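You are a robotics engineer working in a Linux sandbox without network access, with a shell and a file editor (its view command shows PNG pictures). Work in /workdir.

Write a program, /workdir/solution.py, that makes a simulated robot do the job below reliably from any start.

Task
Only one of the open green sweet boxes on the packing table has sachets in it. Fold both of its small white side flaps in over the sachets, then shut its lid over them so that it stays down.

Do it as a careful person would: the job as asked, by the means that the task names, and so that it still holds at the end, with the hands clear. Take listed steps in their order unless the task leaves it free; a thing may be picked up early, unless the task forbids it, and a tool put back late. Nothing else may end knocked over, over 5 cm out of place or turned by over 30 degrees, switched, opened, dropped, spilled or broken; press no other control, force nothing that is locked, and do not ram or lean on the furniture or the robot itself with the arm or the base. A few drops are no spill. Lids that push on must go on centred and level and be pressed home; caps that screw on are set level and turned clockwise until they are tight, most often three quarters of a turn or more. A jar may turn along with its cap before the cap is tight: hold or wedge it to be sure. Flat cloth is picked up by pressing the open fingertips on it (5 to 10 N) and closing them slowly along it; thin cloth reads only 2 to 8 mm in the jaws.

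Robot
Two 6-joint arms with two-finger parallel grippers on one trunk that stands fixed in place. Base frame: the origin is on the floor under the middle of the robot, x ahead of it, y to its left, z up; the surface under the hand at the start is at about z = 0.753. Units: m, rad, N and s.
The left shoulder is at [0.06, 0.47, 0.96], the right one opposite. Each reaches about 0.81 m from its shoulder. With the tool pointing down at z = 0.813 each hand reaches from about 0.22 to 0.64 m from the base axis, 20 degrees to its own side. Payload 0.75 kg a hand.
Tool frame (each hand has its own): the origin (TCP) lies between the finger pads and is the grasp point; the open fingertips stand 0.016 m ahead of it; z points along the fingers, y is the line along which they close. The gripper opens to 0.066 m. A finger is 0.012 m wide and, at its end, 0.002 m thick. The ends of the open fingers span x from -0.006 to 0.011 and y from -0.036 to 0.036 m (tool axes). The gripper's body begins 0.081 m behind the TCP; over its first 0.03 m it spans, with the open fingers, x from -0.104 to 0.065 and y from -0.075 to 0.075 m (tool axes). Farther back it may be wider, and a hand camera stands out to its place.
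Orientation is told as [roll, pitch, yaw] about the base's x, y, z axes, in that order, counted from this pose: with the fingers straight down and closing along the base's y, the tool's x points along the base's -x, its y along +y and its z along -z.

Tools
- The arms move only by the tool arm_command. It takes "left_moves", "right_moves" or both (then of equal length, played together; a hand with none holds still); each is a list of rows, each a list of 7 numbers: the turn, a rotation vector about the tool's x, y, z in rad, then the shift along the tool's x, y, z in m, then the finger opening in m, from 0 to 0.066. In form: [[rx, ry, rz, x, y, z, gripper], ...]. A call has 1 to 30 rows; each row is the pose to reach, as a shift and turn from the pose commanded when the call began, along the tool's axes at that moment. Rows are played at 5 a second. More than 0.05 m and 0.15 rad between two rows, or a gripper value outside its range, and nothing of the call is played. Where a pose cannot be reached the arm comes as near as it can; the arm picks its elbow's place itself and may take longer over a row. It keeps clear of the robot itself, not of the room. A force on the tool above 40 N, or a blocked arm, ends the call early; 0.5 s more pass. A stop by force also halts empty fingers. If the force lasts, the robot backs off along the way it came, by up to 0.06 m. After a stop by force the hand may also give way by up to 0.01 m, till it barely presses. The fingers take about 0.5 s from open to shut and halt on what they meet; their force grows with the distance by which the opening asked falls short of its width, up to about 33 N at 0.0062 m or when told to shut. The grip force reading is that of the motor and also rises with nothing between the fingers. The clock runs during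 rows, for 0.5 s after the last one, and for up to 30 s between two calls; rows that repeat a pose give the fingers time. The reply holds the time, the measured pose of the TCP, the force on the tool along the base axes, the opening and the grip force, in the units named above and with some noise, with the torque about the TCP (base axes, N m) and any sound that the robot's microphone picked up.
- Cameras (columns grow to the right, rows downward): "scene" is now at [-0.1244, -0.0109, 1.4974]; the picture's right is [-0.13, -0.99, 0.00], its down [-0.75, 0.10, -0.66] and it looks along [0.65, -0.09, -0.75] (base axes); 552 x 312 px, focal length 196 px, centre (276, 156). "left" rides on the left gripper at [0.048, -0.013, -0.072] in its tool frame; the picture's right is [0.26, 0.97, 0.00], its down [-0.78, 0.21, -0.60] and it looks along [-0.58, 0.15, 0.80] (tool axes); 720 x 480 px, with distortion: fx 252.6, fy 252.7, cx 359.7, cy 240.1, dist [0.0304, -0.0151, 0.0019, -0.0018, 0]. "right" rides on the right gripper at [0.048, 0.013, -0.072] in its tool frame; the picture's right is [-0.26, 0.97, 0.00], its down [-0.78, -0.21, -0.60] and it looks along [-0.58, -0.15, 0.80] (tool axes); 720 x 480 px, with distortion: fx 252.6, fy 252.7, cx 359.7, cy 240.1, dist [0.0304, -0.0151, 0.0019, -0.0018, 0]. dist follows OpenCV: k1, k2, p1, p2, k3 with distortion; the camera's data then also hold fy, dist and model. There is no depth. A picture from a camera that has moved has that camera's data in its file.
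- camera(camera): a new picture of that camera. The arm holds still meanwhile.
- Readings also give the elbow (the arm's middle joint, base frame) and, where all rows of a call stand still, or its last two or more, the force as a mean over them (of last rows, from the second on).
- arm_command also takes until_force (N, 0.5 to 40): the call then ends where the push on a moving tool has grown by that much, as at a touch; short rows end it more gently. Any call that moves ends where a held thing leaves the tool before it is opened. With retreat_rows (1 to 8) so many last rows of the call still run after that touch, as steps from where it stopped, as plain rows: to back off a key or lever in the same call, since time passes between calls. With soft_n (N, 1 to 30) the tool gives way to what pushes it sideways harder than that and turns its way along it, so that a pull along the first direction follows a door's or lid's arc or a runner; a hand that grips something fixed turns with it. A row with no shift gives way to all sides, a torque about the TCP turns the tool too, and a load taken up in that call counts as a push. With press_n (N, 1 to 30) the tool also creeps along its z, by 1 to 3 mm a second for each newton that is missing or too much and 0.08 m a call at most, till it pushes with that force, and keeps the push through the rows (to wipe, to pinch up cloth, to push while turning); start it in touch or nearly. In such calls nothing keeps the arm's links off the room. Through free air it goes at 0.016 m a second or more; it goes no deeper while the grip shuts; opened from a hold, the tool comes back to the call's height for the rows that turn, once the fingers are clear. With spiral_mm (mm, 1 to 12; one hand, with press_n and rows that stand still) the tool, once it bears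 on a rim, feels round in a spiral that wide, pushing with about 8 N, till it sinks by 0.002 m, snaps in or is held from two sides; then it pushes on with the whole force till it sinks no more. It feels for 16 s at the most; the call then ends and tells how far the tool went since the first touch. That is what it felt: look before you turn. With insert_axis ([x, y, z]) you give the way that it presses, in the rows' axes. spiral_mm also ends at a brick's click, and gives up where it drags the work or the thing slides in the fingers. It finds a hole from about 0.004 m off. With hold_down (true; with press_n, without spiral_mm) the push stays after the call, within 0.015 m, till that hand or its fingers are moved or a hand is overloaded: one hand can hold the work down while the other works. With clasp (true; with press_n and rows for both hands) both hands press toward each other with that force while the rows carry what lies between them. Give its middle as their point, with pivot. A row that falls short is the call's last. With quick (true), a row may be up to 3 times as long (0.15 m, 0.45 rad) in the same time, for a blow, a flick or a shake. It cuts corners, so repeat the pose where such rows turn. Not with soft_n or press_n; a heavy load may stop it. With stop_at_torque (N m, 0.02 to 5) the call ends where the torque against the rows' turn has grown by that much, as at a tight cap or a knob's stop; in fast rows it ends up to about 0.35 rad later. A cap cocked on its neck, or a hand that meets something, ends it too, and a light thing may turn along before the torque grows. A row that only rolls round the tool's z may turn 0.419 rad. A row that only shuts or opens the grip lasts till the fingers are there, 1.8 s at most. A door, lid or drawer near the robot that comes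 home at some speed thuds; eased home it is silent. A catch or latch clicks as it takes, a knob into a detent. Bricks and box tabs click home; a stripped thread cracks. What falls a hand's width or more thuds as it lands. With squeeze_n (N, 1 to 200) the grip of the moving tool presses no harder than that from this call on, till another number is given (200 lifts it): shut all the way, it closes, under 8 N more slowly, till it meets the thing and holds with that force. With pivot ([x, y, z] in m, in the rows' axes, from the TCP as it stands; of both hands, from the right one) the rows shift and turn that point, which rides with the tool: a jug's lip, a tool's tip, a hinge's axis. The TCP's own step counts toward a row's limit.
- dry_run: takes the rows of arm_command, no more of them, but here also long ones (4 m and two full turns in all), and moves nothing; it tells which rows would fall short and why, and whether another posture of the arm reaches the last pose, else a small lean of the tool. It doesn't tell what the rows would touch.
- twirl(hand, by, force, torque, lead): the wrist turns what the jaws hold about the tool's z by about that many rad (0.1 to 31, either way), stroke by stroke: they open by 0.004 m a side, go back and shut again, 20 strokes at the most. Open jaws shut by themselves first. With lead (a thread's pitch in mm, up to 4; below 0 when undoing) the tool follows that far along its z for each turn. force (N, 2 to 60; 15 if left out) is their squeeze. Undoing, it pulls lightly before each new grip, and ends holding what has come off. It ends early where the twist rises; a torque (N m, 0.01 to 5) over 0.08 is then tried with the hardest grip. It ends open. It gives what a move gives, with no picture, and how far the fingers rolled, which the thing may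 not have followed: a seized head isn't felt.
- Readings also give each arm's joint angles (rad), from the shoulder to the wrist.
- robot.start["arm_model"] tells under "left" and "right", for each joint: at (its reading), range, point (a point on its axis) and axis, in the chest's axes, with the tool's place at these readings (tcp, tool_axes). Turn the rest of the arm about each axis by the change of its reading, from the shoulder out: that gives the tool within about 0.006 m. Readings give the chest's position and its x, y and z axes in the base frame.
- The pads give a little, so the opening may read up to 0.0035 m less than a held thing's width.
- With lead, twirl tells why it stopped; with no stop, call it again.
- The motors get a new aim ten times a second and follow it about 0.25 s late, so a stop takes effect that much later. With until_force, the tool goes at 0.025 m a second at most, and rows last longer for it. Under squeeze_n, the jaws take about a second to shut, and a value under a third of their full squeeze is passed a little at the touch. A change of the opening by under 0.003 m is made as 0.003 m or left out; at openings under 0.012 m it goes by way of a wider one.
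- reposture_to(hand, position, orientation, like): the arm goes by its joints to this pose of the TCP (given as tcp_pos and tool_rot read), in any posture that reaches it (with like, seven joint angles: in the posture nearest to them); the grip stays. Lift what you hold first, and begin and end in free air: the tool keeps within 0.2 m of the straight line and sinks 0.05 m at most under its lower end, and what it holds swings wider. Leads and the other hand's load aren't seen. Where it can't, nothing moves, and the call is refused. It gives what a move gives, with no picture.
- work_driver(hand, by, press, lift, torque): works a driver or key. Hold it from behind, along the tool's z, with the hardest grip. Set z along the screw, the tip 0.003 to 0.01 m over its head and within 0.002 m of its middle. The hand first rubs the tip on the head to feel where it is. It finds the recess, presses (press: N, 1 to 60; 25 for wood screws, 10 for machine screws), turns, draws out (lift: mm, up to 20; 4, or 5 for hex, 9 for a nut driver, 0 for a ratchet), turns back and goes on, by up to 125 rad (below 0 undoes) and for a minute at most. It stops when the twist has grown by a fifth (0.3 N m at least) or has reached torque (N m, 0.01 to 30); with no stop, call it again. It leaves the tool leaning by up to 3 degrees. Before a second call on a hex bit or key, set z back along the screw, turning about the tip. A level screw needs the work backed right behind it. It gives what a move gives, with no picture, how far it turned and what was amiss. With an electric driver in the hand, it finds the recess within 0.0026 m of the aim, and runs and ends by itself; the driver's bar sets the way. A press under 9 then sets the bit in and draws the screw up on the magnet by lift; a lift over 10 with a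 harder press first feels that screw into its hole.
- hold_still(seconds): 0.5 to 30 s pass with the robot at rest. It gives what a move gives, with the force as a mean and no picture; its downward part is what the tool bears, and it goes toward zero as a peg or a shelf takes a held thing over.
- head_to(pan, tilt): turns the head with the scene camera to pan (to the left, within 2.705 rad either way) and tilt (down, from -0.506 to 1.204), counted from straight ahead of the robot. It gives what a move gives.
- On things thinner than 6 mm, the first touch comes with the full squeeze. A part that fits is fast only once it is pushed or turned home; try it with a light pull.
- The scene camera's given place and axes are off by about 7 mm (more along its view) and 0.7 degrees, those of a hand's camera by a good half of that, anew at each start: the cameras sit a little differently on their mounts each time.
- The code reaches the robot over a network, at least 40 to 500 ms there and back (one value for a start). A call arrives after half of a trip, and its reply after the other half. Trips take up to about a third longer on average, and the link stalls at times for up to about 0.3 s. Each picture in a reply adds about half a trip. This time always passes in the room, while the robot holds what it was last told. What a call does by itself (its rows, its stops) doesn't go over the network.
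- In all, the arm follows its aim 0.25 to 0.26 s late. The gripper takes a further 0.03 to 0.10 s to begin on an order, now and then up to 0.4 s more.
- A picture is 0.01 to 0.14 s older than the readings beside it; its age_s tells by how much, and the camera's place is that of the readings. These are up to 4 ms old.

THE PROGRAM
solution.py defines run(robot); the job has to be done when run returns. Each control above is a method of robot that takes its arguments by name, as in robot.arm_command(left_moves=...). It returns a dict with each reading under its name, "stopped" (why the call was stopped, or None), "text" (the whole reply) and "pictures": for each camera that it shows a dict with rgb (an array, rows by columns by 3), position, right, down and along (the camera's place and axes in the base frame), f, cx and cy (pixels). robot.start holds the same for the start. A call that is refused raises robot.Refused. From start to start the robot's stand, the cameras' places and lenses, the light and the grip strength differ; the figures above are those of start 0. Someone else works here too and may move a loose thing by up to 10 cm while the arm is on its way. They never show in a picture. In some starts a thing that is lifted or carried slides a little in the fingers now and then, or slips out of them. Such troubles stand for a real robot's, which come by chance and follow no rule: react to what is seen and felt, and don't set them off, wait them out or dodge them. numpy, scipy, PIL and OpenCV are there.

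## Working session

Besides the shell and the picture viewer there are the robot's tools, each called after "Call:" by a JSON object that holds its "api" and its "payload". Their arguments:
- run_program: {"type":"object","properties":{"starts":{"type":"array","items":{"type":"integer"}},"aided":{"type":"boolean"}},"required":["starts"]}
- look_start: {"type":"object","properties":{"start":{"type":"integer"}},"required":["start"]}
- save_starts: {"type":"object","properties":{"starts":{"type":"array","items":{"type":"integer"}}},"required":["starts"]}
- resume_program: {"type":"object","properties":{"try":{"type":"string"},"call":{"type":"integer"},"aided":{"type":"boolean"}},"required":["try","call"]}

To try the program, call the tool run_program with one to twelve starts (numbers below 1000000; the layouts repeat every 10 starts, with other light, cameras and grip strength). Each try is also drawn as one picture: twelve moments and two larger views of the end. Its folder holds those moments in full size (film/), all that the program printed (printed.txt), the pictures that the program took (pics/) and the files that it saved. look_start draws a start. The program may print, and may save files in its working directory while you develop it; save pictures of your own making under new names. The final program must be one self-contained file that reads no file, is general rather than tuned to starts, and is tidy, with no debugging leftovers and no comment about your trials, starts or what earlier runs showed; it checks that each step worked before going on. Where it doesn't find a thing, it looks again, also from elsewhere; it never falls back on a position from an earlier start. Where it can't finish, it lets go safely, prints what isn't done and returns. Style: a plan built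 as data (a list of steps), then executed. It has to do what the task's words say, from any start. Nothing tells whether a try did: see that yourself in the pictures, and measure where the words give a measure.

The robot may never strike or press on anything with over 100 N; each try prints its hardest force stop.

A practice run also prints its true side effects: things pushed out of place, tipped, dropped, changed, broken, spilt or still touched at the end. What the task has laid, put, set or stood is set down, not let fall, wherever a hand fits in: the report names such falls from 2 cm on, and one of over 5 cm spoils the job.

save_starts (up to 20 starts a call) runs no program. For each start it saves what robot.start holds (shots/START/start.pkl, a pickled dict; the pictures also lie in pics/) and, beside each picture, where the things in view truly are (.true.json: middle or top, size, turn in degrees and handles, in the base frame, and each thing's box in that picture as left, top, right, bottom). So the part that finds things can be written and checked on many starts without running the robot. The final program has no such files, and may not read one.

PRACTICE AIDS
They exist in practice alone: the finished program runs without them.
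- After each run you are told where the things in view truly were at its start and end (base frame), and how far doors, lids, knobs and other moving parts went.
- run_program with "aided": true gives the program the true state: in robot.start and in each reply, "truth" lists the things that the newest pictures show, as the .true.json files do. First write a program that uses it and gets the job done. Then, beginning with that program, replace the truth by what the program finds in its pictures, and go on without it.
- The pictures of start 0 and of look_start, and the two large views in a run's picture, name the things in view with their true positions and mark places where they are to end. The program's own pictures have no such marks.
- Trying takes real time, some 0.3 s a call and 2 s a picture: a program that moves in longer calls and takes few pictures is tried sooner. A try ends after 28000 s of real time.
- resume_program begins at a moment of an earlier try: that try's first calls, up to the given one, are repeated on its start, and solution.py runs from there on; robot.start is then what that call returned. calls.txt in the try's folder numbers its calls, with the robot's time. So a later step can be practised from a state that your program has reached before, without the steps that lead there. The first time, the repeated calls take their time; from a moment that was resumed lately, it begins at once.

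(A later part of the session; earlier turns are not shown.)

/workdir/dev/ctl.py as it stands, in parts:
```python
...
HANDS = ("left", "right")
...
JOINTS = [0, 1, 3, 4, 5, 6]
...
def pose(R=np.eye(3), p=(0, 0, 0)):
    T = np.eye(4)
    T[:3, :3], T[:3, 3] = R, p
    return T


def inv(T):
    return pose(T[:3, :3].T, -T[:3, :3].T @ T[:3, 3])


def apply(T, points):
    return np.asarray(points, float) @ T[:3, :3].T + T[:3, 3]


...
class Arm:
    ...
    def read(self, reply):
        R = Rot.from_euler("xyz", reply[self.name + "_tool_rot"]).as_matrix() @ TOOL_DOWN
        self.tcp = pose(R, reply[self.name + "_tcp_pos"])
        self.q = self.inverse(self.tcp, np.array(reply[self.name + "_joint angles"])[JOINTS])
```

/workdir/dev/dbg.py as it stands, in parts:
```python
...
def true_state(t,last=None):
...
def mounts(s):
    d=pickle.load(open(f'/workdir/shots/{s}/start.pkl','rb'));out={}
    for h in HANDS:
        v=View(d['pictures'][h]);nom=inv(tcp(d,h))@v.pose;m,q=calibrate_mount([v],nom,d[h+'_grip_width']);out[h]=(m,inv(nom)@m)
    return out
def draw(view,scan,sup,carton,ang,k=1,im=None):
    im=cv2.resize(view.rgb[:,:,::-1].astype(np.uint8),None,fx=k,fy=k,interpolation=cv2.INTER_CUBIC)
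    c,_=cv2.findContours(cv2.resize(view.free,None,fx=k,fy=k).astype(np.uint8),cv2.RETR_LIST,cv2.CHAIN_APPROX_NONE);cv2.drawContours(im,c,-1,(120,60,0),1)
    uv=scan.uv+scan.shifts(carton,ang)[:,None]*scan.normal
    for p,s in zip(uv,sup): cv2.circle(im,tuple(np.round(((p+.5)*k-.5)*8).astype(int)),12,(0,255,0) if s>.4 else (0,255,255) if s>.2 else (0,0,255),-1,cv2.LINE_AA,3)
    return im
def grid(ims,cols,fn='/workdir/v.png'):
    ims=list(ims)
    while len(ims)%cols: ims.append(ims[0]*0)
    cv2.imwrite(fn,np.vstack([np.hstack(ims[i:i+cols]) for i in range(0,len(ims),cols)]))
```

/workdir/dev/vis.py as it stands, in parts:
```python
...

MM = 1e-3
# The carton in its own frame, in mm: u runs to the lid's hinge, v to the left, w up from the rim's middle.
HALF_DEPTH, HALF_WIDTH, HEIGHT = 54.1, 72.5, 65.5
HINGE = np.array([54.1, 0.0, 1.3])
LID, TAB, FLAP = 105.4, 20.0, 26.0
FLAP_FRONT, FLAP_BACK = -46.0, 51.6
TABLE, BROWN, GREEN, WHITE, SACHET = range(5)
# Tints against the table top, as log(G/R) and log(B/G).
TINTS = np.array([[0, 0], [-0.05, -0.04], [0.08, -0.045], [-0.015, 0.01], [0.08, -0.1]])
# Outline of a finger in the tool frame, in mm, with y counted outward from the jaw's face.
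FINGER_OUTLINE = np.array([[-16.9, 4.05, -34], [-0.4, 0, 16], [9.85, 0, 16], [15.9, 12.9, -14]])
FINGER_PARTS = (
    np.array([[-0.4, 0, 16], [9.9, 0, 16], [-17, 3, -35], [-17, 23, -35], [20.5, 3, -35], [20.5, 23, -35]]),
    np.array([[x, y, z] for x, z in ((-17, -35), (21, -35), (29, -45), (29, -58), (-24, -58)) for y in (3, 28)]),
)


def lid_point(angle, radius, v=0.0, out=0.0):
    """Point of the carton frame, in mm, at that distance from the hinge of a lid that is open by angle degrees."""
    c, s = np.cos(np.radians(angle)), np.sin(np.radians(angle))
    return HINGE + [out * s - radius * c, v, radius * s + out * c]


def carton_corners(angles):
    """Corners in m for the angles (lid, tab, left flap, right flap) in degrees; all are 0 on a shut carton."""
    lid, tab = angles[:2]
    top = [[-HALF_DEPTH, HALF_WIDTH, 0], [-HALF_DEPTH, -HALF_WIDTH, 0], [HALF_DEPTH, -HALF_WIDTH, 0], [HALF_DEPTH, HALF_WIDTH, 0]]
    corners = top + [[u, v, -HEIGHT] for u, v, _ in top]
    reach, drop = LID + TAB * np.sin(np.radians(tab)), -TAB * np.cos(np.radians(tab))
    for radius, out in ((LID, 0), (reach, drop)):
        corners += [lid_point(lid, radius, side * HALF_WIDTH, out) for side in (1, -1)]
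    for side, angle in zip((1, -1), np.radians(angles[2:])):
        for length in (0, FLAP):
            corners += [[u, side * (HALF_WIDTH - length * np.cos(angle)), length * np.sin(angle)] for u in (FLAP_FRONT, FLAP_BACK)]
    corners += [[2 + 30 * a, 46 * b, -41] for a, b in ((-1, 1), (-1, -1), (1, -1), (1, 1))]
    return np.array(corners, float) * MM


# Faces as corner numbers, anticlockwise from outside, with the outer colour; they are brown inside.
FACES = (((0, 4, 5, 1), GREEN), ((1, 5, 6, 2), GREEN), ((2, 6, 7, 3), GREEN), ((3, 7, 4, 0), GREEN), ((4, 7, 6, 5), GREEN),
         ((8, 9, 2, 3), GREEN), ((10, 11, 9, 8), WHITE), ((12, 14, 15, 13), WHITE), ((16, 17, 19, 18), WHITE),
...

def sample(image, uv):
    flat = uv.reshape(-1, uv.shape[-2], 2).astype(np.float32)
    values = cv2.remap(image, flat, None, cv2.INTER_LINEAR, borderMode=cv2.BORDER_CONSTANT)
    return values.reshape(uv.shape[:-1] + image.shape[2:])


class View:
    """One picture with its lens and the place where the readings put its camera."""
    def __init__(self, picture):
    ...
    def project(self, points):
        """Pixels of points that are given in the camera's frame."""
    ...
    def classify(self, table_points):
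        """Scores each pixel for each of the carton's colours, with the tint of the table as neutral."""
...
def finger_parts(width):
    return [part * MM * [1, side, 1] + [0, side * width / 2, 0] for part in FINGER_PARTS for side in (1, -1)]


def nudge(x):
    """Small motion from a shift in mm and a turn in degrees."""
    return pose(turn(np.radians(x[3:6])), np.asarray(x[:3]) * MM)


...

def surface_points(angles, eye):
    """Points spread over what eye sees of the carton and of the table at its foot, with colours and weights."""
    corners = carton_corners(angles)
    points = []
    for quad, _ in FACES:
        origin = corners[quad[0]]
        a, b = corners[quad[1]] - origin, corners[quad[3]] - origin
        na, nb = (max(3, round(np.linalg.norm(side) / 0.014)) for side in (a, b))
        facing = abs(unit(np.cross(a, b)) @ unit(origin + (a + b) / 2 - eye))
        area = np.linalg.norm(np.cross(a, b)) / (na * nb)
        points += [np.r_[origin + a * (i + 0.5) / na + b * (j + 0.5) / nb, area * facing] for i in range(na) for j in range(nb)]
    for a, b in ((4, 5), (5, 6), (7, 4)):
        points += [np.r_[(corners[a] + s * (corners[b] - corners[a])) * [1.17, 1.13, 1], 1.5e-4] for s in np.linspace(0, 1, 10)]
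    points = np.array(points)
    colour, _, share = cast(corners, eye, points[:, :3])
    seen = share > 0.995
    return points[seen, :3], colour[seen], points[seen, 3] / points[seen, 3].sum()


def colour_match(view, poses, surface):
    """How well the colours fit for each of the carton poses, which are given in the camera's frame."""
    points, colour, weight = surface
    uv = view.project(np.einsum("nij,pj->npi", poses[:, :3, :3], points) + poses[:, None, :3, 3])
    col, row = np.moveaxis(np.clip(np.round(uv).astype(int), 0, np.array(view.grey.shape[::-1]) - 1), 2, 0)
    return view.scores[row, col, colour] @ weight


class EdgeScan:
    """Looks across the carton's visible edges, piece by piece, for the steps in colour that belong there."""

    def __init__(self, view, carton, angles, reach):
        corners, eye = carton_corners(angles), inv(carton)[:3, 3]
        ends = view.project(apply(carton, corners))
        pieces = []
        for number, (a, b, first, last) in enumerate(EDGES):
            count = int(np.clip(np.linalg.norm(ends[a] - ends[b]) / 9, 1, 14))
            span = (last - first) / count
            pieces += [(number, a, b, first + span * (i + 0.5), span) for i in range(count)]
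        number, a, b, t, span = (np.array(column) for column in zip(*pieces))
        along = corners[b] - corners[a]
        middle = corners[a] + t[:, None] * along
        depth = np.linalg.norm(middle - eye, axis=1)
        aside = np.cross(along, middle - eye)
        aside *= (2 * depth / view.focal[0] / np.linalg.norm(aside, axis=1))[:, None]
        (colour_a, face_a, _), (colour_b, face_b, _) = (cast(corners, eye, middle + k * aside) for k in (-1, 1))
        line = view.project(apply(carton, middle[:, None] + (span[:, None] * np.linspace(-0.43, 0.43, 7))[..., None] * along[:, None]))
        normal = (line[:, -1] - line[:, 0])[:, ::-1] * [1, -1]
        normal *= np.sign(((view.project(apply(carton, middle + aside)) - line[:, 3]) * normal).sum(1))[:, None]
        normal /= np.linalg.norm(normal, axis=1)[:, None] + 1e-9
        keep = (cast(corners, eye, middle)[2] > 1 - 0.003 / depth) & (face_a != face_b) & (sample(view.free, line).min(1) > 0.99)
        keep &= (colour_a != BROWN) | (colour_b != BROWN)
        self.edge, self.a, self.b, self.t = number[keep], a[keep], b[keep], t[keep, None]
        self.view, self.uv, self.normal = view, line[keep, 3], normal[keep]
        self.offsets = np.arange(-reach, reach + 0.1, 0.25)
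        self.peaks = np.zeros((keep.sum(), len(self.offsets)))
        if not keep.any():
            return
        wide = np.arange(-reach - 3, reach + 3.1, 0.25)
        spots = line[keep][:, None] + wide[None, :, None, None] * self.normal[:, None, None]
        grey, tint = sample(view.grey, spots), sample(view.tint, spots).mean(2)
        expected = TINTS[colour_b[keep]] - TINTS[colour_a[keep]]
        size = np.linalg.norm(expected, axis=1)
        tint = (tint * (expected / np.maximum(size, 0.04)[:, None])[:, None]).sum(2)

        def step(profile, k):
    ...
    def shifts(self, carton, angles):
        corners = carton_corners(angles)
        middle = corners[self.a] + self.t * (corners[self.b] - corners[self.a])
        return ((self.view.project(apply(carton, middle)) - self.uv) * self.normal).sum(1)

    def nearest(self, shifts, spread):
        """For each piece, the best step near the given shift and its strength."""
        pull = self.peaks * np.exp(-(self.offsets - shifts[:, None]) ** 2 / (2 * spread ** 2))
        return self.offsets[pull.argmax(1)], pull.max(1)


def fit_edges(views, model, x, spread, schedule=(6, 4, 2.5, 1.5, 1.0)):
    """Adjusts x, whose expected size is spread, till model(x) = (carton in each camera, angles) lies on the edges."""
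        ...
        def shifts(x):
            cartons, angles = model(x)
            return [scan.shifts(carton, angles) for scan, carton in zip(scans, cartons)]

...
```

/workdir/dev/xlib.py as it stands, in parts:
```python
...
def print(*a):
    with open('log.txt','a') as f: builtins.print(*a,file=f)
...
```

View /workdir/v.png

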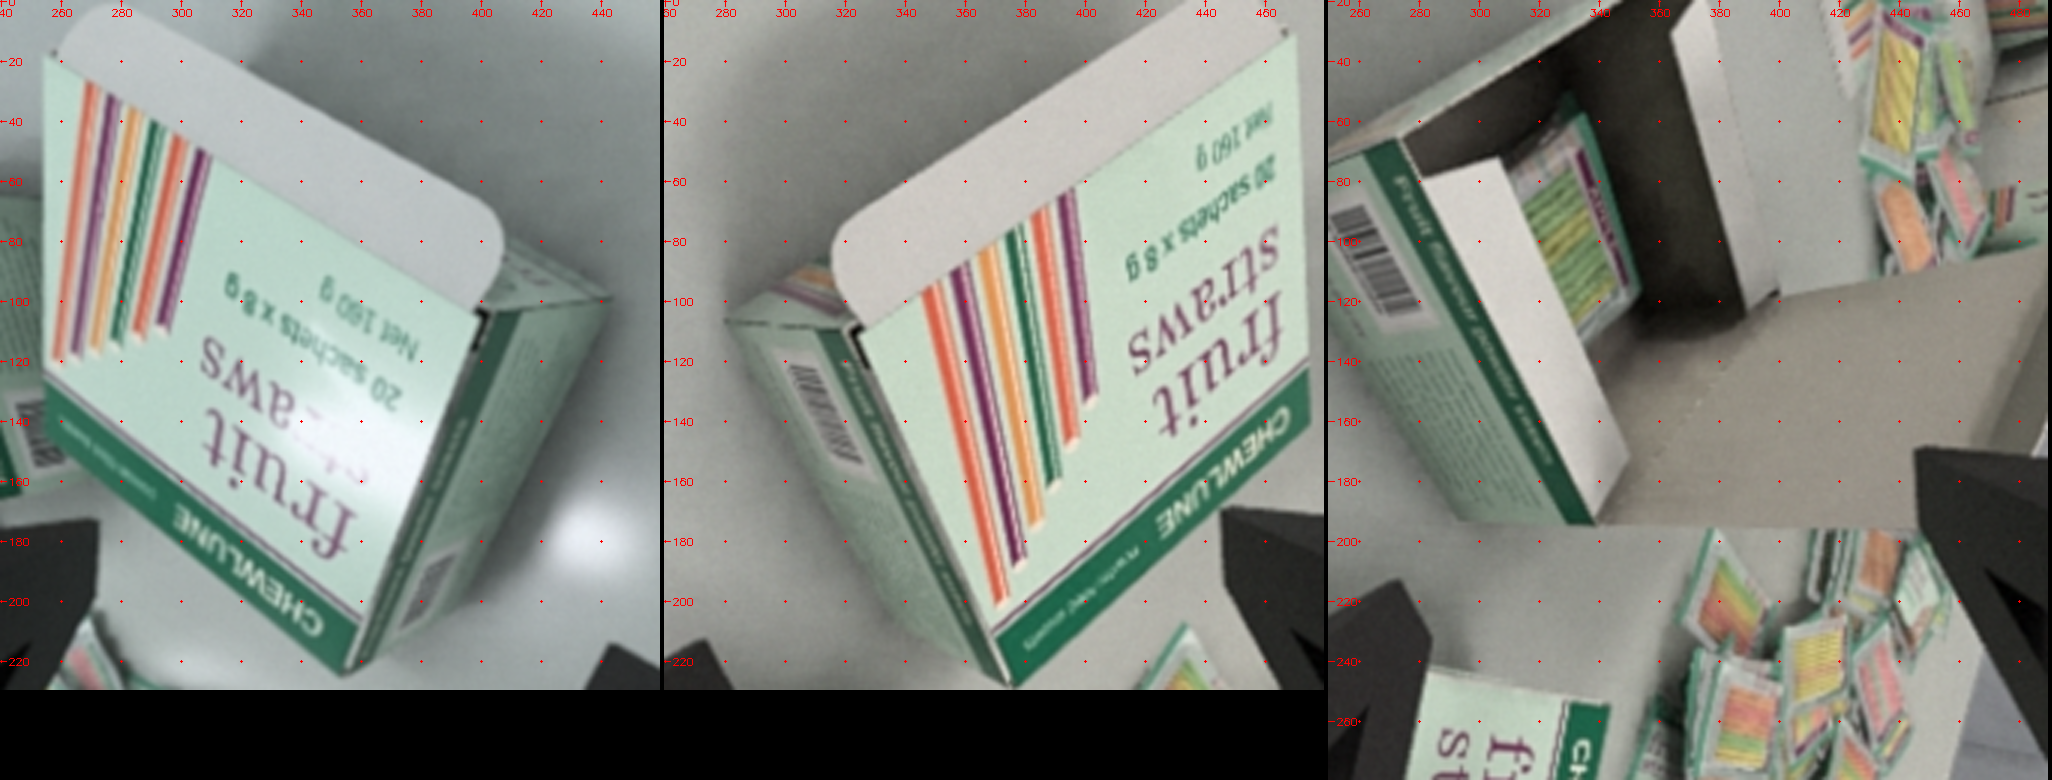

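```bash
cd /workdir/dev; cp vis.py vis_old.py; python3 - <<'E'
s=open('vis.py').read()
a=s.index('MM = 1e-3'); b=s.index('def sample(')
new='''MM = 1e-3
# The carton in its own frame, in mm: u runs to the lid's hinge, v to the left, w up from the rim's middle.
HALF_DEPTH, HALF_WIDTH, HEIGHT = 54.1, 72.5, 65.5
HINGE = np.array([54.1, 0.0, 1.3])
LID, TAB, FLAP = 105.4, 20.0, 26.0
TABLE, BROWN, GREEN, WHITE, VIVID = range(5)
# Tints against the table top, as log(G/R) and log(B/G).
TINTS = np.array([[0, 0], [-0.05, -0.04], [0.08, -0.045], [-0.015, 0.01], [0.4, -0.15]])
# Outline of a finger in the tool frame, in mm, with y counted outward from the jaw's face.
FINGER_OUTLINE = np.array([[-16.9, 4.05, -34], [-0.4, 0, 16], [9.85, 0, 16], [15.9, 12.9, -14]])
FINGER_PARTS = (
    np.array([[-0.4, 0, 16], [9.9, 0, 16], [-17, 3, -35], [-17, 23, -35], [20.5, 3, -35], [20.5, 23, -35]]),
    np.array([[x, y, z] for x, z in ((-17, -35), (21, -35), (29, -45), (29, -58), (-24, -58)) for y in (3, 28)]),
)


def lid_point(angle, radius, v=0.0, out=0.0):
    """Point of the carton frame, in mm, at that distance from the hinge of a lid that is open by angle degrees."""
    c, s = np.cos(np.radians(angle)), np.sin(np.radians(angle))
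    return HINGE + [out * s - radius * c, v, radius * s + out * c]


def oblong(a0, a1, b0, b1):
    return np.array([[a0, b0], [a1, b0], [a1, b1], [a0, b1]], float)

#MODEL
D=dict(hd=54.1,fu=-53.6,hw=72.5,H=65.5,top=0.,band=15.,lid=105.4,lw=71.5,lband=20.,tw=69.5,tab=20.,fl=26.,ff=-44.,ff2=-33.,fb=53.,fv=72.3,fw=0.,hu=54.1,hz=1.3,stop=0.)
def panel_frames(angles):
    lid, tab, left, right = np.radians(angles)
    H=np.array([D['hu'],0,D['hz']])
    return np.array([
        [[0, -1, 0], [0, 0, 1], [D['fu'], 0, 0]],
        [[1, 0, 0], [0, 0, 1], [0, -D['hw'], 0]],
        [[0, 1, 0], [0, 0, 1], [D['hd'], 0, 0]],
        [[-1, 0, 0], [0, 0, 1], [0, D['hw'], 0]],
        [[1, 0, 0], [0, -1, 0], [0, 0, -D['H']]],
        [[0, 1, 0], [-np.cos(lid), 0, np.sin(lid)], H],
        [[0, 1, 0], [-np.sin(lid + tab), 0, -np.cos(lid + tab)], H-HINGE+lid_point(angles[0], D['lid'])],
        [[-1, 0, 0], [0, -np.cos(left), np.sin(left)], [0, D['fv'], D['fw']]],
        [[1, 0, 0], [0, np.cos(right), np.sin(right)], [0, -D['fv'], D['fw']]],
        [[1, 0, 0], [0, 1, 0], [2, 0, -41]]]) * MM
def make_faces():
    hd,hw,H=D['hd'],D['hw'],D['H'];tw=D['tw'];T=D['tab']
    flap=np.array([[D['ff'],0],[D['fb'],0],[D['fb'],D['fl']],[D['ff2'],D['fl']]])
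    return ((0,GREEN,oblong(-hw,hw,-H,D['top'])),(1,GREEN,oblong(-hd,hd,-H,-D['band'])),(1,VIVID,oblong(-hd,hd,-D['band'],D['stop'])),
     (2,GREEN,oblong(-hw,hw,-H,D['hz'])),(3,GREEN,oblong(-hd,hd,-H,-D['band'])),(3,VIVID,oblong(-hd,hd,-D['band'],D['stop'])),
     (4,GREEN,oblong(-hd,hd,-hw,hw)),(5,VIVID,oblong(-D['lw'],D['lw'],0,D['lband'])),(5,GREEN,oblong(-D['lw'],D['lw'],D['lband'],D['lid'])),
     (6,WHITE,np.array([[-tw,0],[tw,0],[tw-1,T-7],[tw-9,T],[9-tw,T],[1-tw,T-7]])),(7,WHITE,flap[::-1]*[-1,1]),(8,WHITE,flap),(9,VIVID,oblong(-22,22,-36,36)))
FACES=make_faces()
SACHET_PANEL=9
#END


def lifted(flat):
    return np.concatenate([flat, np.ones(flat.shape[:-1] + (1,))], -1)


def within(outline, flat):
    sides = np.roll(outline, -1, 0) - outline
    inward = sides[:, ::-1] * [-1, 1]
    return (flat @ inward.T >= (outline * inward).sum(1)).all(1)


def cast(frames, eye, targets):
    """For the rays from eye to targets: the colour met first, its face, and the share of the way at which it is met."""
    rays = targets - eye
    colour, face, share = np.full(len(rays), TABLE), np.full(len(rays), -1), np.full(len(rays), np.inf)
    normals = np.cross(frames[:, 0], frames[:, 1])
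    for number, (panel, outer, outline) in enumerate(FACES):
        origin, slope = frames[panel, 2], rays @ normals[panel]
        t = (origin - eye) @ normals[panel] / np.where(slope == 0, 1e-15, slope)
        flat = (eye - origin + t[:, None] * rays) @ frames[panel, :2].T / MM ** 2
        met = within(outline, flat) & (t > 0) & (t < share)
        colour[met], face[met], share[met] = np.where(slope[met] < 0, outer, BROWN), number, t[met]
    return colour, face, share


'''
s=s[:a]+new+s[b:]
a=s.index('def surface_points'); b=s.index('def colour_match')
s=s[:a]+'''def surface_points(angles, eye, spacing=14):
    """Points spread over what eye sees of the carton and of the table at its foot, with colours, weights and panels."""
    frames, rows = panel_frames(angles), []
    for panel, _, outline in FACES:
        low, size = outline.min(0), np.ptp(outline, axis=0)
        counts = np.maximum(2, np.round(size / spacing).astype(int))
        flat = low + size * (np.indices(counts).reshape(2, -1).T + 0.5) / counts
        for point in lifted(flat[within(outline, flat)]) @ frames[panel]:
            rows.append(np.r_[point, np.prod(size / counts), panel])
    for s in np.linspace(-1, 1, 10):
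        for u, v in ((-1, s), (s, -1), (s, 1)):
            rows.append(np.r_[u * (HALF_DEPTH + 9) * MM, v * (HALF_WIDTH + 9) * MM, -HEIGHT * MM, 200, -1])
    rows = np.array(rows)
    points, panel = rows[:, :3], rows[:, 4].astype(int)
    facing = np.abs((np.cross(frames[:, 0], frames[:, 1])[panel] * (points - eye)).sum(1))
    weight = rows[:, 3] * facing / np.linalg.norm(points - eye, axis=1)
    colour, _, share = cast(frames, eye, points)
    seen = share > 0.995
    return points[seen], colour[seen], weight[seen] / weight[seen].sum(), panel[seen]


'''+s[b:]
s=s.replace("points, colour, weight = surface\n","points, colour, weight, _ = surface\n")
a=s.index('    def __init__(self, view, carton, angles, reach):'); b=s.index('        self.offsets = np.arange(-reach')
s=s[:a]+'''    def __init__(self, view, carton, angles, reach):
        frames, eye = panel_frames(angles), inv(carton)[:3, 3]
        pieces = []
        for number, (panel, _, outline) in enumerate(FACES[:-1]):
            ends = view.project(apply(carton, lifted(outline) @ frames[panel]))
            for side in range(len(outline)):
                run = outline[side] - outline[side - 1]
                count = int(min(np.linalg.norm(ends[side] - ends[side - 1]) / 9, 14)) * (np.linalg.norm(run) > 14.5)
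                for i in range(count):
                    pieces.append((number, panel, outline[side - 1] + run * (0.04 + 0.92 * (i + 0.5) / count), run * 0.92 / count, side, 0.04 + 0.92 * (i + 0.5) / count))
        face, panel, flat, span, SIDE, TT = (np.array(column) for column in zip(*pieces))
        middle = np.einsum("pi,pij->pj", lifted(flat), frames[panel])
        along = np.einsum("pi,pij->pj", span, frames[panel, :2])
        depth = np.linalg.norm(middle - eye, axis=1)
        aside = np.cross(along, middle - eye)
        aside *= (2 * depth / view.focal[0] / np.linalg.norm(aside, axis=1))[:, None]
        (colour_a, face_a, _), (colour_b, face_b, _) = (cast(frames, eye, middle + k * aside) for k in (-1, 1))
        line = view.project(apply(carton, middle[:, None] + np.linspace(-0.43, 0.43, 7)[:, None] * along[:, None]))
        normal = (line[:, -1] - line[:, 0])[:, ::-1] * [1, -1]
        normal *= np.sign(((view.project(apply(carton, middle + aside)) - line[:, 3]) * normal).sum(1))[:, None]
        normal /= np.linalg.norm(normal, axis=1)[:, None] + 1e-9
        keep = (cast(frames, eye, middle)[2] > 1 - 0.003 / depth) & ((face_a == face) != (face_b == face))
        keep &= ((colour_a != BROWN) | (colour_b != BROWN)) & (sample(view.free, line).min(1) > 0.99)
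        self.face, self.SIDE, self.TT = face[keep], SIDE[keep], TT[keep]
        self.panel, self.flat = panel[keep], lifted(flat[keep])
        self.view, self.uv, self.normal = view, line[keep, 3], normal[keep]
'''+s[b:]
s=s.replace('''        corners = carton_corners(angles)
        middle = corners[self.a] + self.t * (corners[self.b] - corners[self.a])
''','''        middle = np.einsum("pi,pij->pj", self.flat, panel_frames(angles)[self.panel])
''')
open('vis.py','w').write(s)
E
cat > t2.py <<'E'
from dbg import *
from multiprocessing import Pool
cv2.setNumThreads(1)
def load(run,start,ns):
    M=mounts(start);last=None;out=[]
    for f in sorted(glob.glob(glob.glob(f'/workdir/runs/{run}*')[0]+'/rec_*.pkl')):
        n=int(f[-7:-4]);tag,r,rd=pickle.load(open(f,'rb'))
        B,ang,last=true_state(r['truth'],last)
        h=list(r['pictures'])[0]
        if h=='scene' or (ns and n not in ns): continue
        v=View(r['pictures'][h]);m,fix=M[h];T=v.pose@fix@inv(m)
        v.free*=1-v.outline([apply(inv(m),p) for p in finger_parts(rd[h+'_grip_width'])],3)
        out.append(dict(run=run,start=start,n=n,h=h,v=v,m=m,T=T,B=B,ang=ang,q=np.array(rd[h+'_joint angles'])[JOINTS]))
    return out
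def carton(o,x):
    N=nudge(x);T=o['T'];return inv(pose(N[:3,:3]@T[:3,:3],T[:3,3]+N[:3,3])@o['m'])@o['B']
def fit(o):
    v=o['v'];ang=o['ang'];sp=np.array([4,4,4,3,3,3.])
    if 'x' not in o:
        C0=carton(o,np.zeros(6))
        v.classify(apply(C0,[[a,b,-.0655] for a in np.linspace(-.15,.12,25) for b in np.linspace(-.25,.25,30)]))
        S=surface_points(ang,inv(C0)[:3,3],10)
        rng=np.random.default_rng(0);x=np.zeros(6)
        for k in(1,.5,.25):
            X=x+rng.normal(size=(400,6))*sp*k;X[0]=x;sc=colour_match(v,np.array([carton(o,y) for y in X]),S)-.002*((X/sp)**2).sum(1);x=X[sc.argmax()]
        o['x']=x;sched=(6,4,2.5,1.5,1)
    else: sched=(2.5,1.5,1)
    x,info,sup,scans=fit_edges([v],lambda x:([carton(o,x)],ang),o['x'],sp*2,sched)
    o.update(x=x,info=info,sup=sup[0],scan=scans[0]);return o
def bundle(obs,w):
    import dbg
    keys=[k for k in D if k not in('hd',)];K=len(keys);N=K+6*len(obs);A=np.zeros((N,N));b=np.zeros(N)
    def sh(o,sc,x):
        F=make_faces();sc.flat=lifted(np.array([F[f][2][s-1]*(1-t)+F[f][2][s]*t for f,s,t in zip(sc.face,sc.SIDE,sc.TT)]));return sc.shifts(carton(o,x),o['ang'])
    for i,o in enumerate(obs):
        if o['sup'].mean()<.4: 
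            A[K+6*i:K+6*i+6,K+6*i:K+6*i+6]=np.eye(6);continue
        sc=EdgeScan(o['v'],carton(o,o['x']),o['ang'],np.ceil(2.5*w+1));s0=sh(o,sc,o['x']);f,wt=sc.nearest(s0,w);cols=[]
        for k in keys: D[k]+=.01;cols.append((sh(o,sc,o['x'])-s0)/.01);D[k]-=.01
        for d in np.eye(6): cols.append((sh(o,sc,o['x']+.01*d)-s0)/.01)
        J=np.array(cols).T;idx=np.r_[:K,K+6*i:K+6*i+6]
        A[np.ix_(idx,idx)]+=(J.T*wt)@J;b[idx]+=(J.T*wt)@(f-s0)
        j=idx[K:];A[j,j]+=1/36;b[j]-=o['x']/36
    for i,k in enumerate(keys): A[i,i]+=1e4 if k in('hw','hu','top') else 1
    d=np.linalg.solve(A,b)
    for i,k in enumerate(keys): D[k]+=d[i]
    for i,o in enumerate(obs): o['x']=o['x']+d[K+6*i:K+6*i+6]
    dbg.FACES=make_faces();print({k:round(float(v),1) for k,v in D.items()})
if __name__=='__main__':
    obs=sum([load(f'010_start{s}',s,None) for s in range(2,8)],[])+load('008',0,[2,6])
    obs=[fit(o) for o in obs];print(np.mean([o['sup'].mean() for o in obs]))
    for w in(3,2,1.5,1):
        bundle(obs,w);obs=[fit(o) for o in obs];print(np.mean([o['sup'].mean() for o in obs]))
    pickle.dump((obs,D),open('/tmp/obs.pkl','wb'))
    grid([draw(o['v'],o['scan'],o['sup'],carton(o,o['x']),o['ang'])[:300,130:630] for o in obs if o['start']==3][:16],4)
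E
nproc; time python3 t2.py
```

```text
2Traceback (most recent call last):
  File "/workdir/dev/t2.py", line 51, in <module>
    obs=[fit(o) for o in obs];print(np.mean([o['sup'].mean() for o in obs]))
         ~~~^^^
  File "/workdir/dev/t2.py", line 28, in fit
    x,info,sup,scans=fit_edges([v],lambda x:([carton(o,x)],ang),o['x'],sp*2,sched)
                     ~~~~~~~~~^^^^^^^^^^^^^^^^^^^^^^^^^^^^^^^^^^^^^^^^^^^^^^^^^^^^
  File "<string>", line 282, in fit_edges
  File "<string>", line 251, in __init__
  File "<string>", line 82, in sample
cv2.error: OpenCV(4.12.0) /io/opencv/modules/imgproc/src/imgwarp.cpp:1713: error: (-215:Assertion failed) dst.cols < SHRT_MAX && dst.rows < SHRT_MAX && src.cols < SHRT_MAX && src.rows < SHRT_MAX in function 'remap'


real	0m8.009s
user	0m6.507s
sys	0m1.221s
```

View /workdir/v.png

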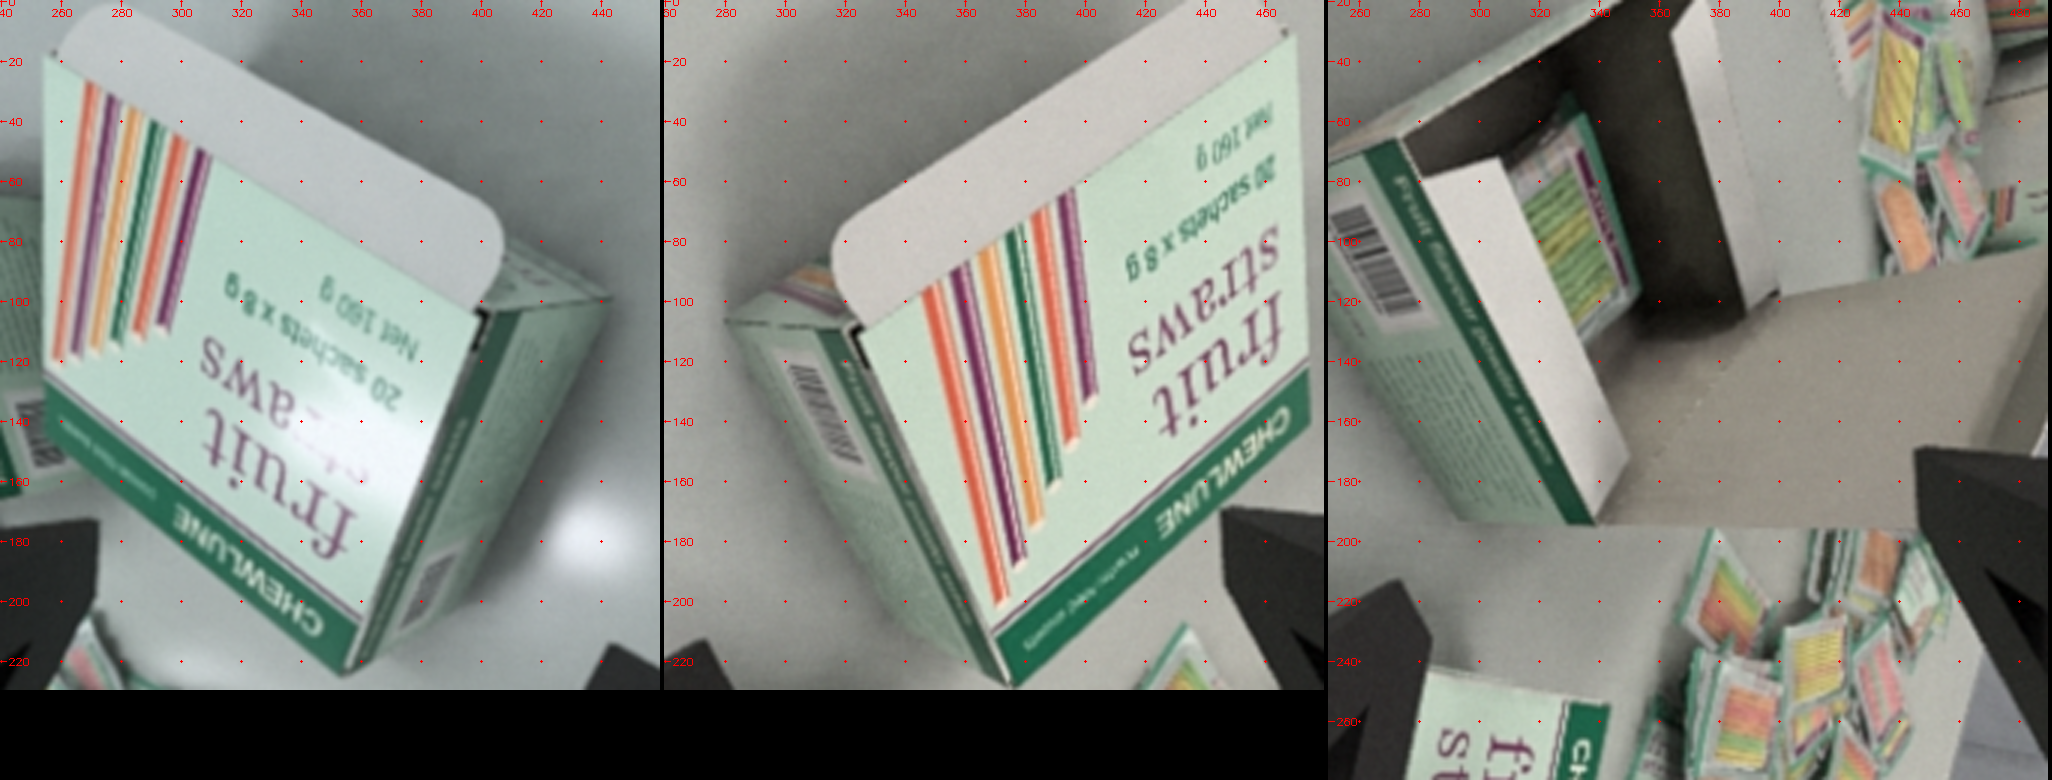

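```bash
cd /workdir/dev; sed -i 's/flat = uv.reshape(-1, uv.shape\[-2\], 2)/flat = uv.reshape(len(uv), -1, 2)/' vis.py; free -g | head -2; time python3 t2.py
```

```text
               total        used        free      shared  buff/cache   available
Mem:               3           0           3           0           0           3
0.671691262449742
{'hd': 54.1, 'fu': -53.6, 'hw': 72.5, 'H': 66.9, 'top': 0.0, 'band': 14.4, 'lid': 105.8, 'lw': 71.8, 'lband': 19.5, 'tw': 69.5, 'tab': 20.1, 'fl': 26.8, 'ff': -45.7, 'ff2': -34.8, 'fb': 51.7, 'fv': 72.6, 'fw': -1.2, 'hu': 54.1, 'hz': 0.5, 'stop': -1.4}
0.7519098428927805
{'hd': 54.1, 'fu': -53.5, 'hw': 72.5, 'H': 67.1, 'top': 0.0, 'band': 14.3, 'lid': 105.9, 'lw': 71.7, 'lband': 19.5, 'tw': 69.5, 'tab': 20.0, 'fl': 26.8, 'ff': -45.5, 'ff2': -36.9, 'fb': 50.7, 'fv': 72.4, 'fw': -1.7, 'hu': 54.1, 'hz': 0.1, 'stop': -1.7}
0.7609628635145135
{'hd': 54.1, 'fu': -53.5, 'hw': 72.5, 'H': 67.2, 'top': 0.0, 'band': 14.4, 'lid': 105.9, 'lw': 71.6, 'lband': 19.5, 'tw': 69.5, 'tab': 20.0, 'fl': 26.8, 'ff': -45.3, 'ff2': -38.6, 'fb': 50.0, 'fv': 72.4, 'fw': -1.8, 'hu': 54.1, 'hz': 0.0, 'stop': -1.8}
0.7732076418596766
{'hd': 54.1, 'fu': -53.6, 'hw': 72.5, 'H': 67.4, 'top': 0.0, 'band': 14.6, 'lid': 105.9, 'lw': 71.6, 'lband': 19.5, 'tw': 69.5, 'tab': 19.9, 'fl': 26.8, 'ff': -45.1, 'ff2': -39.4, 'fb': 49.7, 'fv': 72.4, 'fw': -2.0, 'hu': 54.1, 'hz': -0.1, 'stop': -2.0}
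0.781954816419795
real	1m2.463s
user	0m58.944s
sys	0m3.142s
```

View /workdir/v.png

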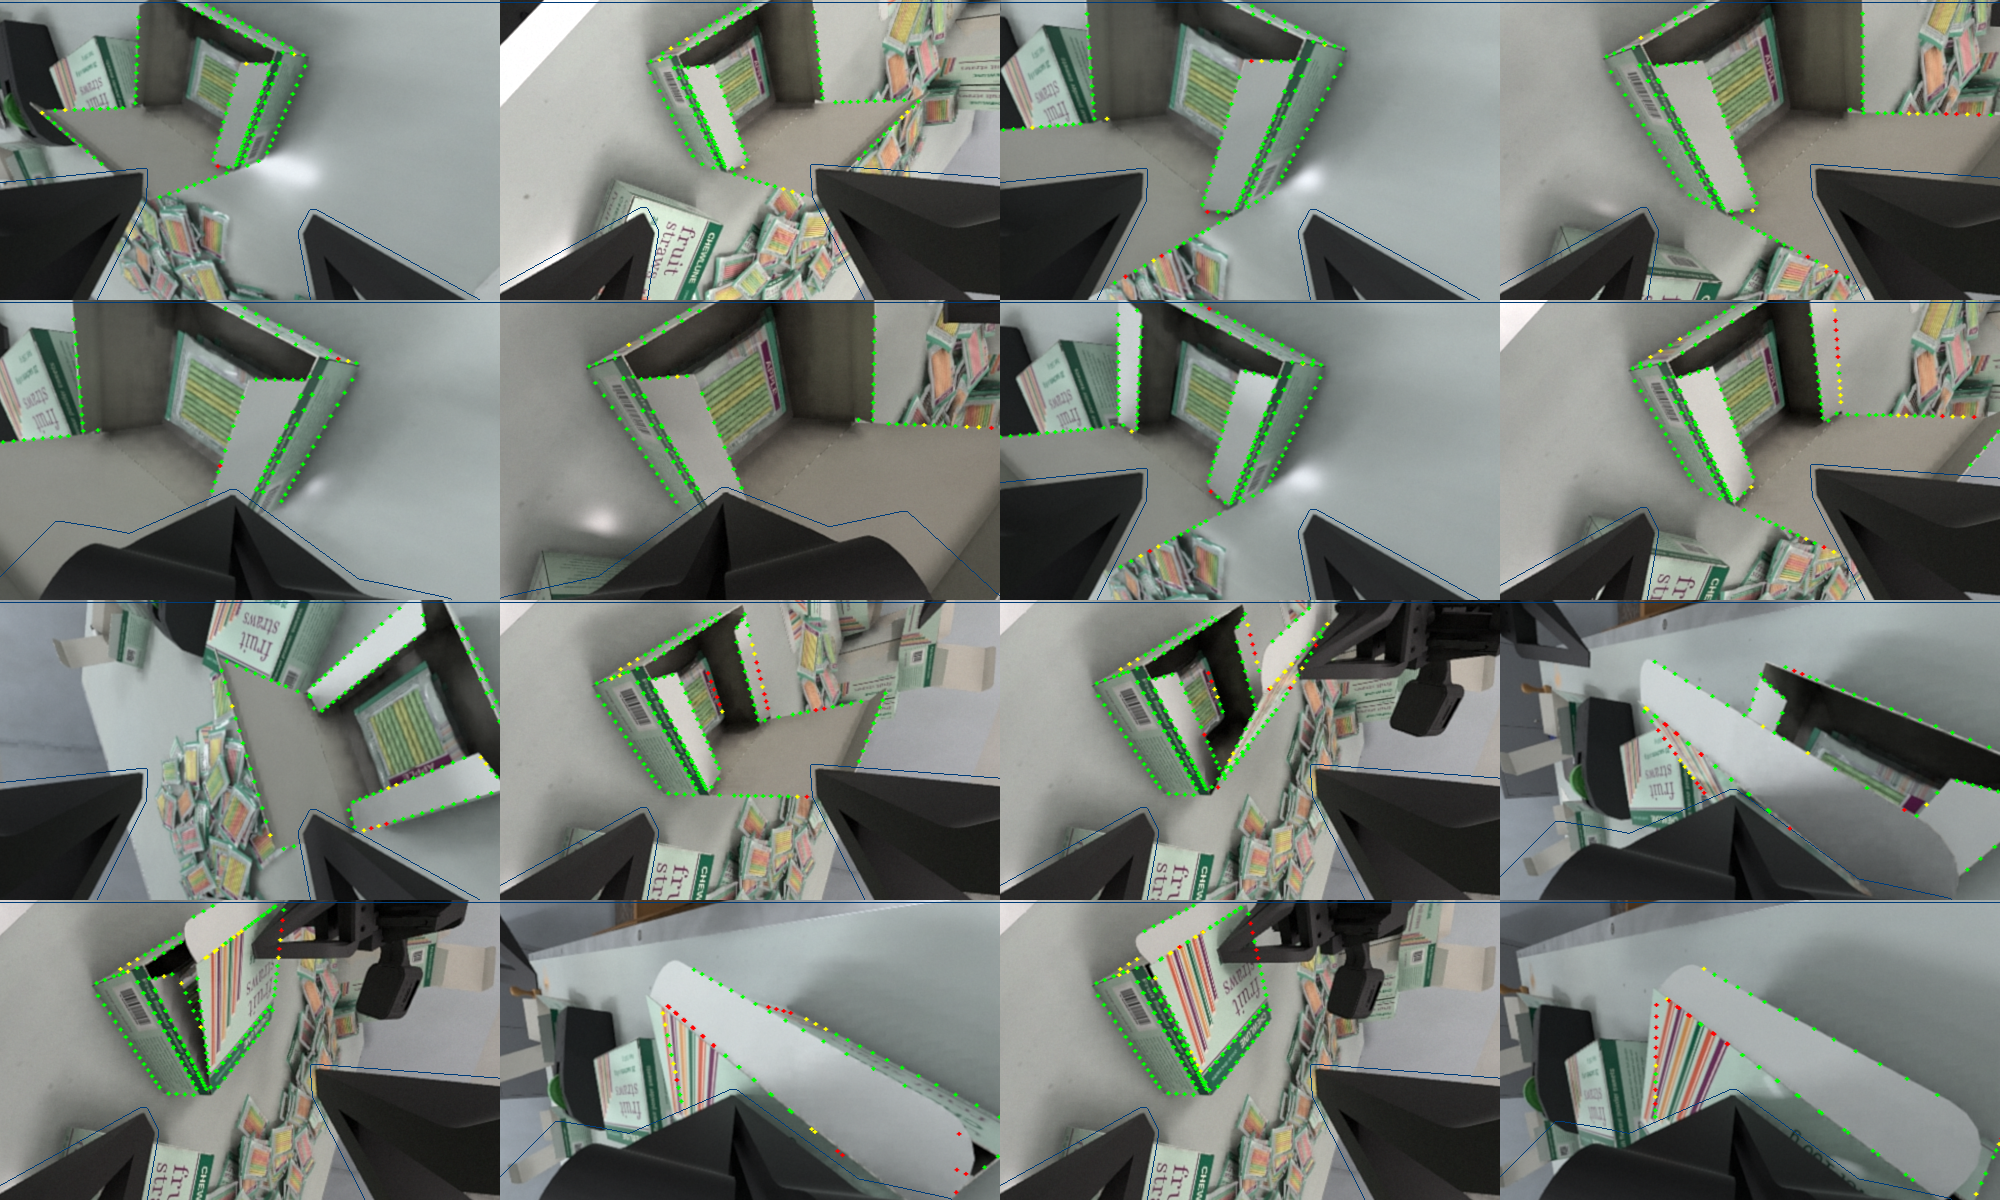

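```bash
cd /workdir/dev; python3 - <<'E'
s=open('vis.py').read()
import re
s=re.sub(r"D=dict\(.*\)\n","D=dict(hd=54.1,fu=-52.8,fu0=-54.1,hw=72.5,H=65.5,top=0.,band=12.6,lid=105.8,lw=71.6,lband=19.5,tw=69.5,tab=20.,fl=26.8,ff=-44.,ff2=-41.,fb=50.,fb2=49.,fv=72.4,fw=0.,hu=54.1,hz=1.8,stop=0.)\n",s)
s=s.replace("[[0, -1, 0], [0, 0, 1], [D['fu'], 0, 0]]","[[0, -1, 0], [(D['fu']-D['fu0'])/65.5, 0, 1], [D['fu'], 0, 0]]").replace("[D['fb'],D['fl']]","[D['fb2'],D['fl']]")
open('vis.py','w').write(s)
s=open('t2.py').read()
s=s.replace("('hw','hu','top')","('hw','hu','fw')").replace("s,None)","s,[0,1,3,4,5,6,7,8,10,11,12,14,16,18,19])").replace("for w in(3,2,1.5,1):","for w in(2,2,1.5,1.5,1,1):").replace("not in('hd',)","not in()")
open('t2.py','w').write(s)
E
time python3 t2.py | tail -4
cat > t3.py <<'E'
from t2 import *
obs,DD=pickle.load(open('/tmp/obs.pkl','rb'))
for s in (2,3,5):
  for h in HANDS:
    for o in obs:
        if o['start']==s and o['h']==h: print(s,h[0],'%2d'%o['n'],o['x'],np.sqrt(np.diag(np.linalg.inv(o['info'])))[:3],'%.2f'%o['sup'].mean())
E
python3 t3.py
```

```text
{'hd': 53.7, 'fu': -53.0, 'fu0': -53.8, 'hw': 72.5, 'H': 64.6, 'top': 1.6, 'band': 12.3, 'lid': 105.6, 'lw': 71.6, 'lband': 19.5, 'tw': 69.5, 'tab': 19.8, 'fl': 26.7, 'ff': -44.8, 'ff2': -39.6, 'fb': 50.7, 'fb2': 46.7, 'fv': 72.3, 'fw': -0.0, 'hu': 54.1, 'hz': 1.9, 'stop': 0.2}
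0.8314679340894758
{'hd': 53.7, 'fu': -53.0, 'fu0': -53.8, 'hw': 72.5, 'H': 64.6, 'top': 1.8, 'band': 12.3, 'lid': 105.6, 'lw': 71.6, 'lband': 19.5, 'tw': 69.5, 'tab': 19.8, 'fl': 26.7, 'ff': -44.8, 'ff2': -39.6, 'fb': 50.7, 'fb2': 46.6, 'fv': 72.3, 'fw': -0.0, 'hu': 54.1, 'hz': 1.9, 'stop': 0.2}
0.8316904018434769
2 l  0 [ 0.4  0.5 -4.2  1.4  0.1 -2.8] [0.4 0.3 0.4] 0.87
2 l  3 [ 0.1 -0.1 -2.8  1.3  0.1 -2.8] [0.1 0.1 0.2] 0.90
2 l  5 [ 0.3  0.1 -3.   1.3  0.1 -2.9] [0.1 0.1 0.2] 0.92
2 l  7 [ 1.  -0.4 -3.6  1.6  0.2 -3.3] [0.2 0.1 0.3] 0.88
2 l 10 [ 0.4 -4.6 -4.2  2.3 -0.3 -3. ] [0.3 0.4 0.2] 0.82
2 l 18 [ 0.6  0.4 -3.3  1.4 -0.  -3.4] [0.3 0.2 0.3] 0.82
2 r  1 [ 5.6 -4.8  3.2  2.1  2.2 -0.3] [0.4 0.3 0.5] 0.85
2 r  4 [ 7.8 -5.3  3.1  1.9  2.2 -0.8] [0.3 0.1 0.2] 0.83
2 r  6 [ 8.1 -5.6  2.6  1.8  2.2 -0.9] [0.1 0.1 0.1] 0.83
2 r  8 [ 6.3 -4.2  3.2  1.7  2.3 -1.3] [0.2 0.1 0.3] 0.75
2 r 11 [13.  -3.7 10.2  3.2 -0.2 -2.1] [0.3 0.2 0.3] 0.77
2 r 12 [13.4 -3.8 10.4  3.1 -0.1 -2. ] [0.2 0.2 0.3] 0.77
2 r 14 [14.1 -4.3  9.9  3.4  0.1 -2. ] [0.3 0.3 0.3] 0.81
2 r 16 [13.  -4.1  9.9  3.3 -0.2 -2.2] [0.5 0.3 0.4] 0.74
2 r 19 [ 5.3 -4.3  2.3  1.5  2.1 -1.4] [0.3 0.2 0.4] 0.79
3 l  0 [ 5.1  2.3  4.9 -1.9  1.8  2.1] [0.5 0.3 0.4] 0.88
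3 l  3 [ 6.1  2.9  3.9 -1.6  2.   2.5] [0.2 0.1 0.2] 0.88
3 l  5 [ 6.6  2.9  3.8 -1.6  2.1  2.5] [0.1 0.1 0.1] 0.90
3 l  7 [ 6.   1.7  3.7 -1.3  2.1  2.5] [0.2 0.1 0.3] 0.87
3 l 10 [ 6.7  3.7  1.5 -1.3  2.4  2.1] [0.3 0.4 0.3] 0.82
3 l 18 [ 5.7  2.3  3.9 -1.5  1.8  2.5] [0.3 0.2 0.4] 0.76
3 r  1 [ 3.2 -3.1  3.7  2.8  3.1 -4.6] [0.4 0.3 0.4] 0.88
3 r  4 [ 4.8 -3.7  3.4  2.4  3.  -5.1] [0.2 0.1 0.2] 0.87
3 r  6 [ 5.2 -4.   3.   2.3  3.  -5.1] [0.1 0.1 0.1] 0.88
3 r  8 [ 4.4 -3.1  3.7  2.2  3.1 -5.1] [0.2 0.1 0.3] 0.80
3 r 11 [ 7.8 -5.2  5.1  2.4  3.3 -4.7] [0.3 0.2 0.3] 0.83
3 r 12 [ 8.3 -4.7  4.7  2.3  3.4 -4.7] [0.2 0.2 0.3] 0.77
3 r 14 [ 8.5 -5.3  4.6  2.5  3.4 -4.6] [0.3 0.3 0.3] 0.85
3 r 16 [ 8.2 -5.9  4.8  2.7  3.4 -4.8] [0.5 0.3 0.3] 0.83
3 r 19 [ 3.7 -3.2  2.8  2.1  2.7 -5.1] [0.3 0.2 0.4] 0.84
5 l  0 [ 1.6 -0.5 -2.4  1.5 -0.5 -2.6] [0.4 0.3 0.4] 0.88
5 l  3 [ 0.1 -0.6 -1.   1.  -0.6 -2.7] [0.1 0.1 0.2] 0.88
5 l  5 [-0.1 -0.8 -0.7  1.  -0.5 -2.8] [0.1 0.1 0.1] 0.91
5 l  7 [-0.4 -1.3 -1.6  1.4 -0.5 -2.3] [0.2 0.1 0.3] 0.89
5 l 10 [-0.6 -4.  -1.2  1.8 -0.8 -2.1] [0.3 0.4 0.2] 0.83
5 l 18 [-0.6 -0.7 -1.2  1.2 -0.7 -2.4] [0.3 0.2 0.4] 0.80
5 r  1 [ 0.4 -0.5  4.6  1.3 -1.3  0.4] [0.5 0.3 0.4] 0.87
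5 r  4 [ 1.5 -0.3  4.9  0.8 -1.4  0.1] [0.2 0.1 0.2] 0.84
5 r  6 [ 1.7 -0.2  4.4  0.8 -1.4  0.1] [0.1 0.1 0.2] 0.86
5 r  8 [ 1.8 -0.1  4.9  0.7 -1.3  0.5] [0.2 0.1 0.3] 0.79
5 r 11 [ 2.6 -5.4 -0.  -1.1 -1.3 -0.6] [0.3 0.2 0.3] 0.83
5 r 12 [ 2.8 -5.5  0.  -1.1 -1.3 -0.6] [0.2 0.2 0.3] 0.77
5 r 14 [ 3.1 -6.  -0.1 -0.9 -1.2 -0.5] [0.3 0.3 0.3] 0.84
5 r 16 [ 3.2 -6.4  0.1 -0.8 -1.1 -0.5] [0.5 0.3 0.4] 0.80
5 r 19 [ 1.   0.3  4.9  0.9 -1.3  0.6] [0.3 0.2 0.4] 0.83
real	1m6.587s
user	1m3.059s
sys	0m2.840s
```

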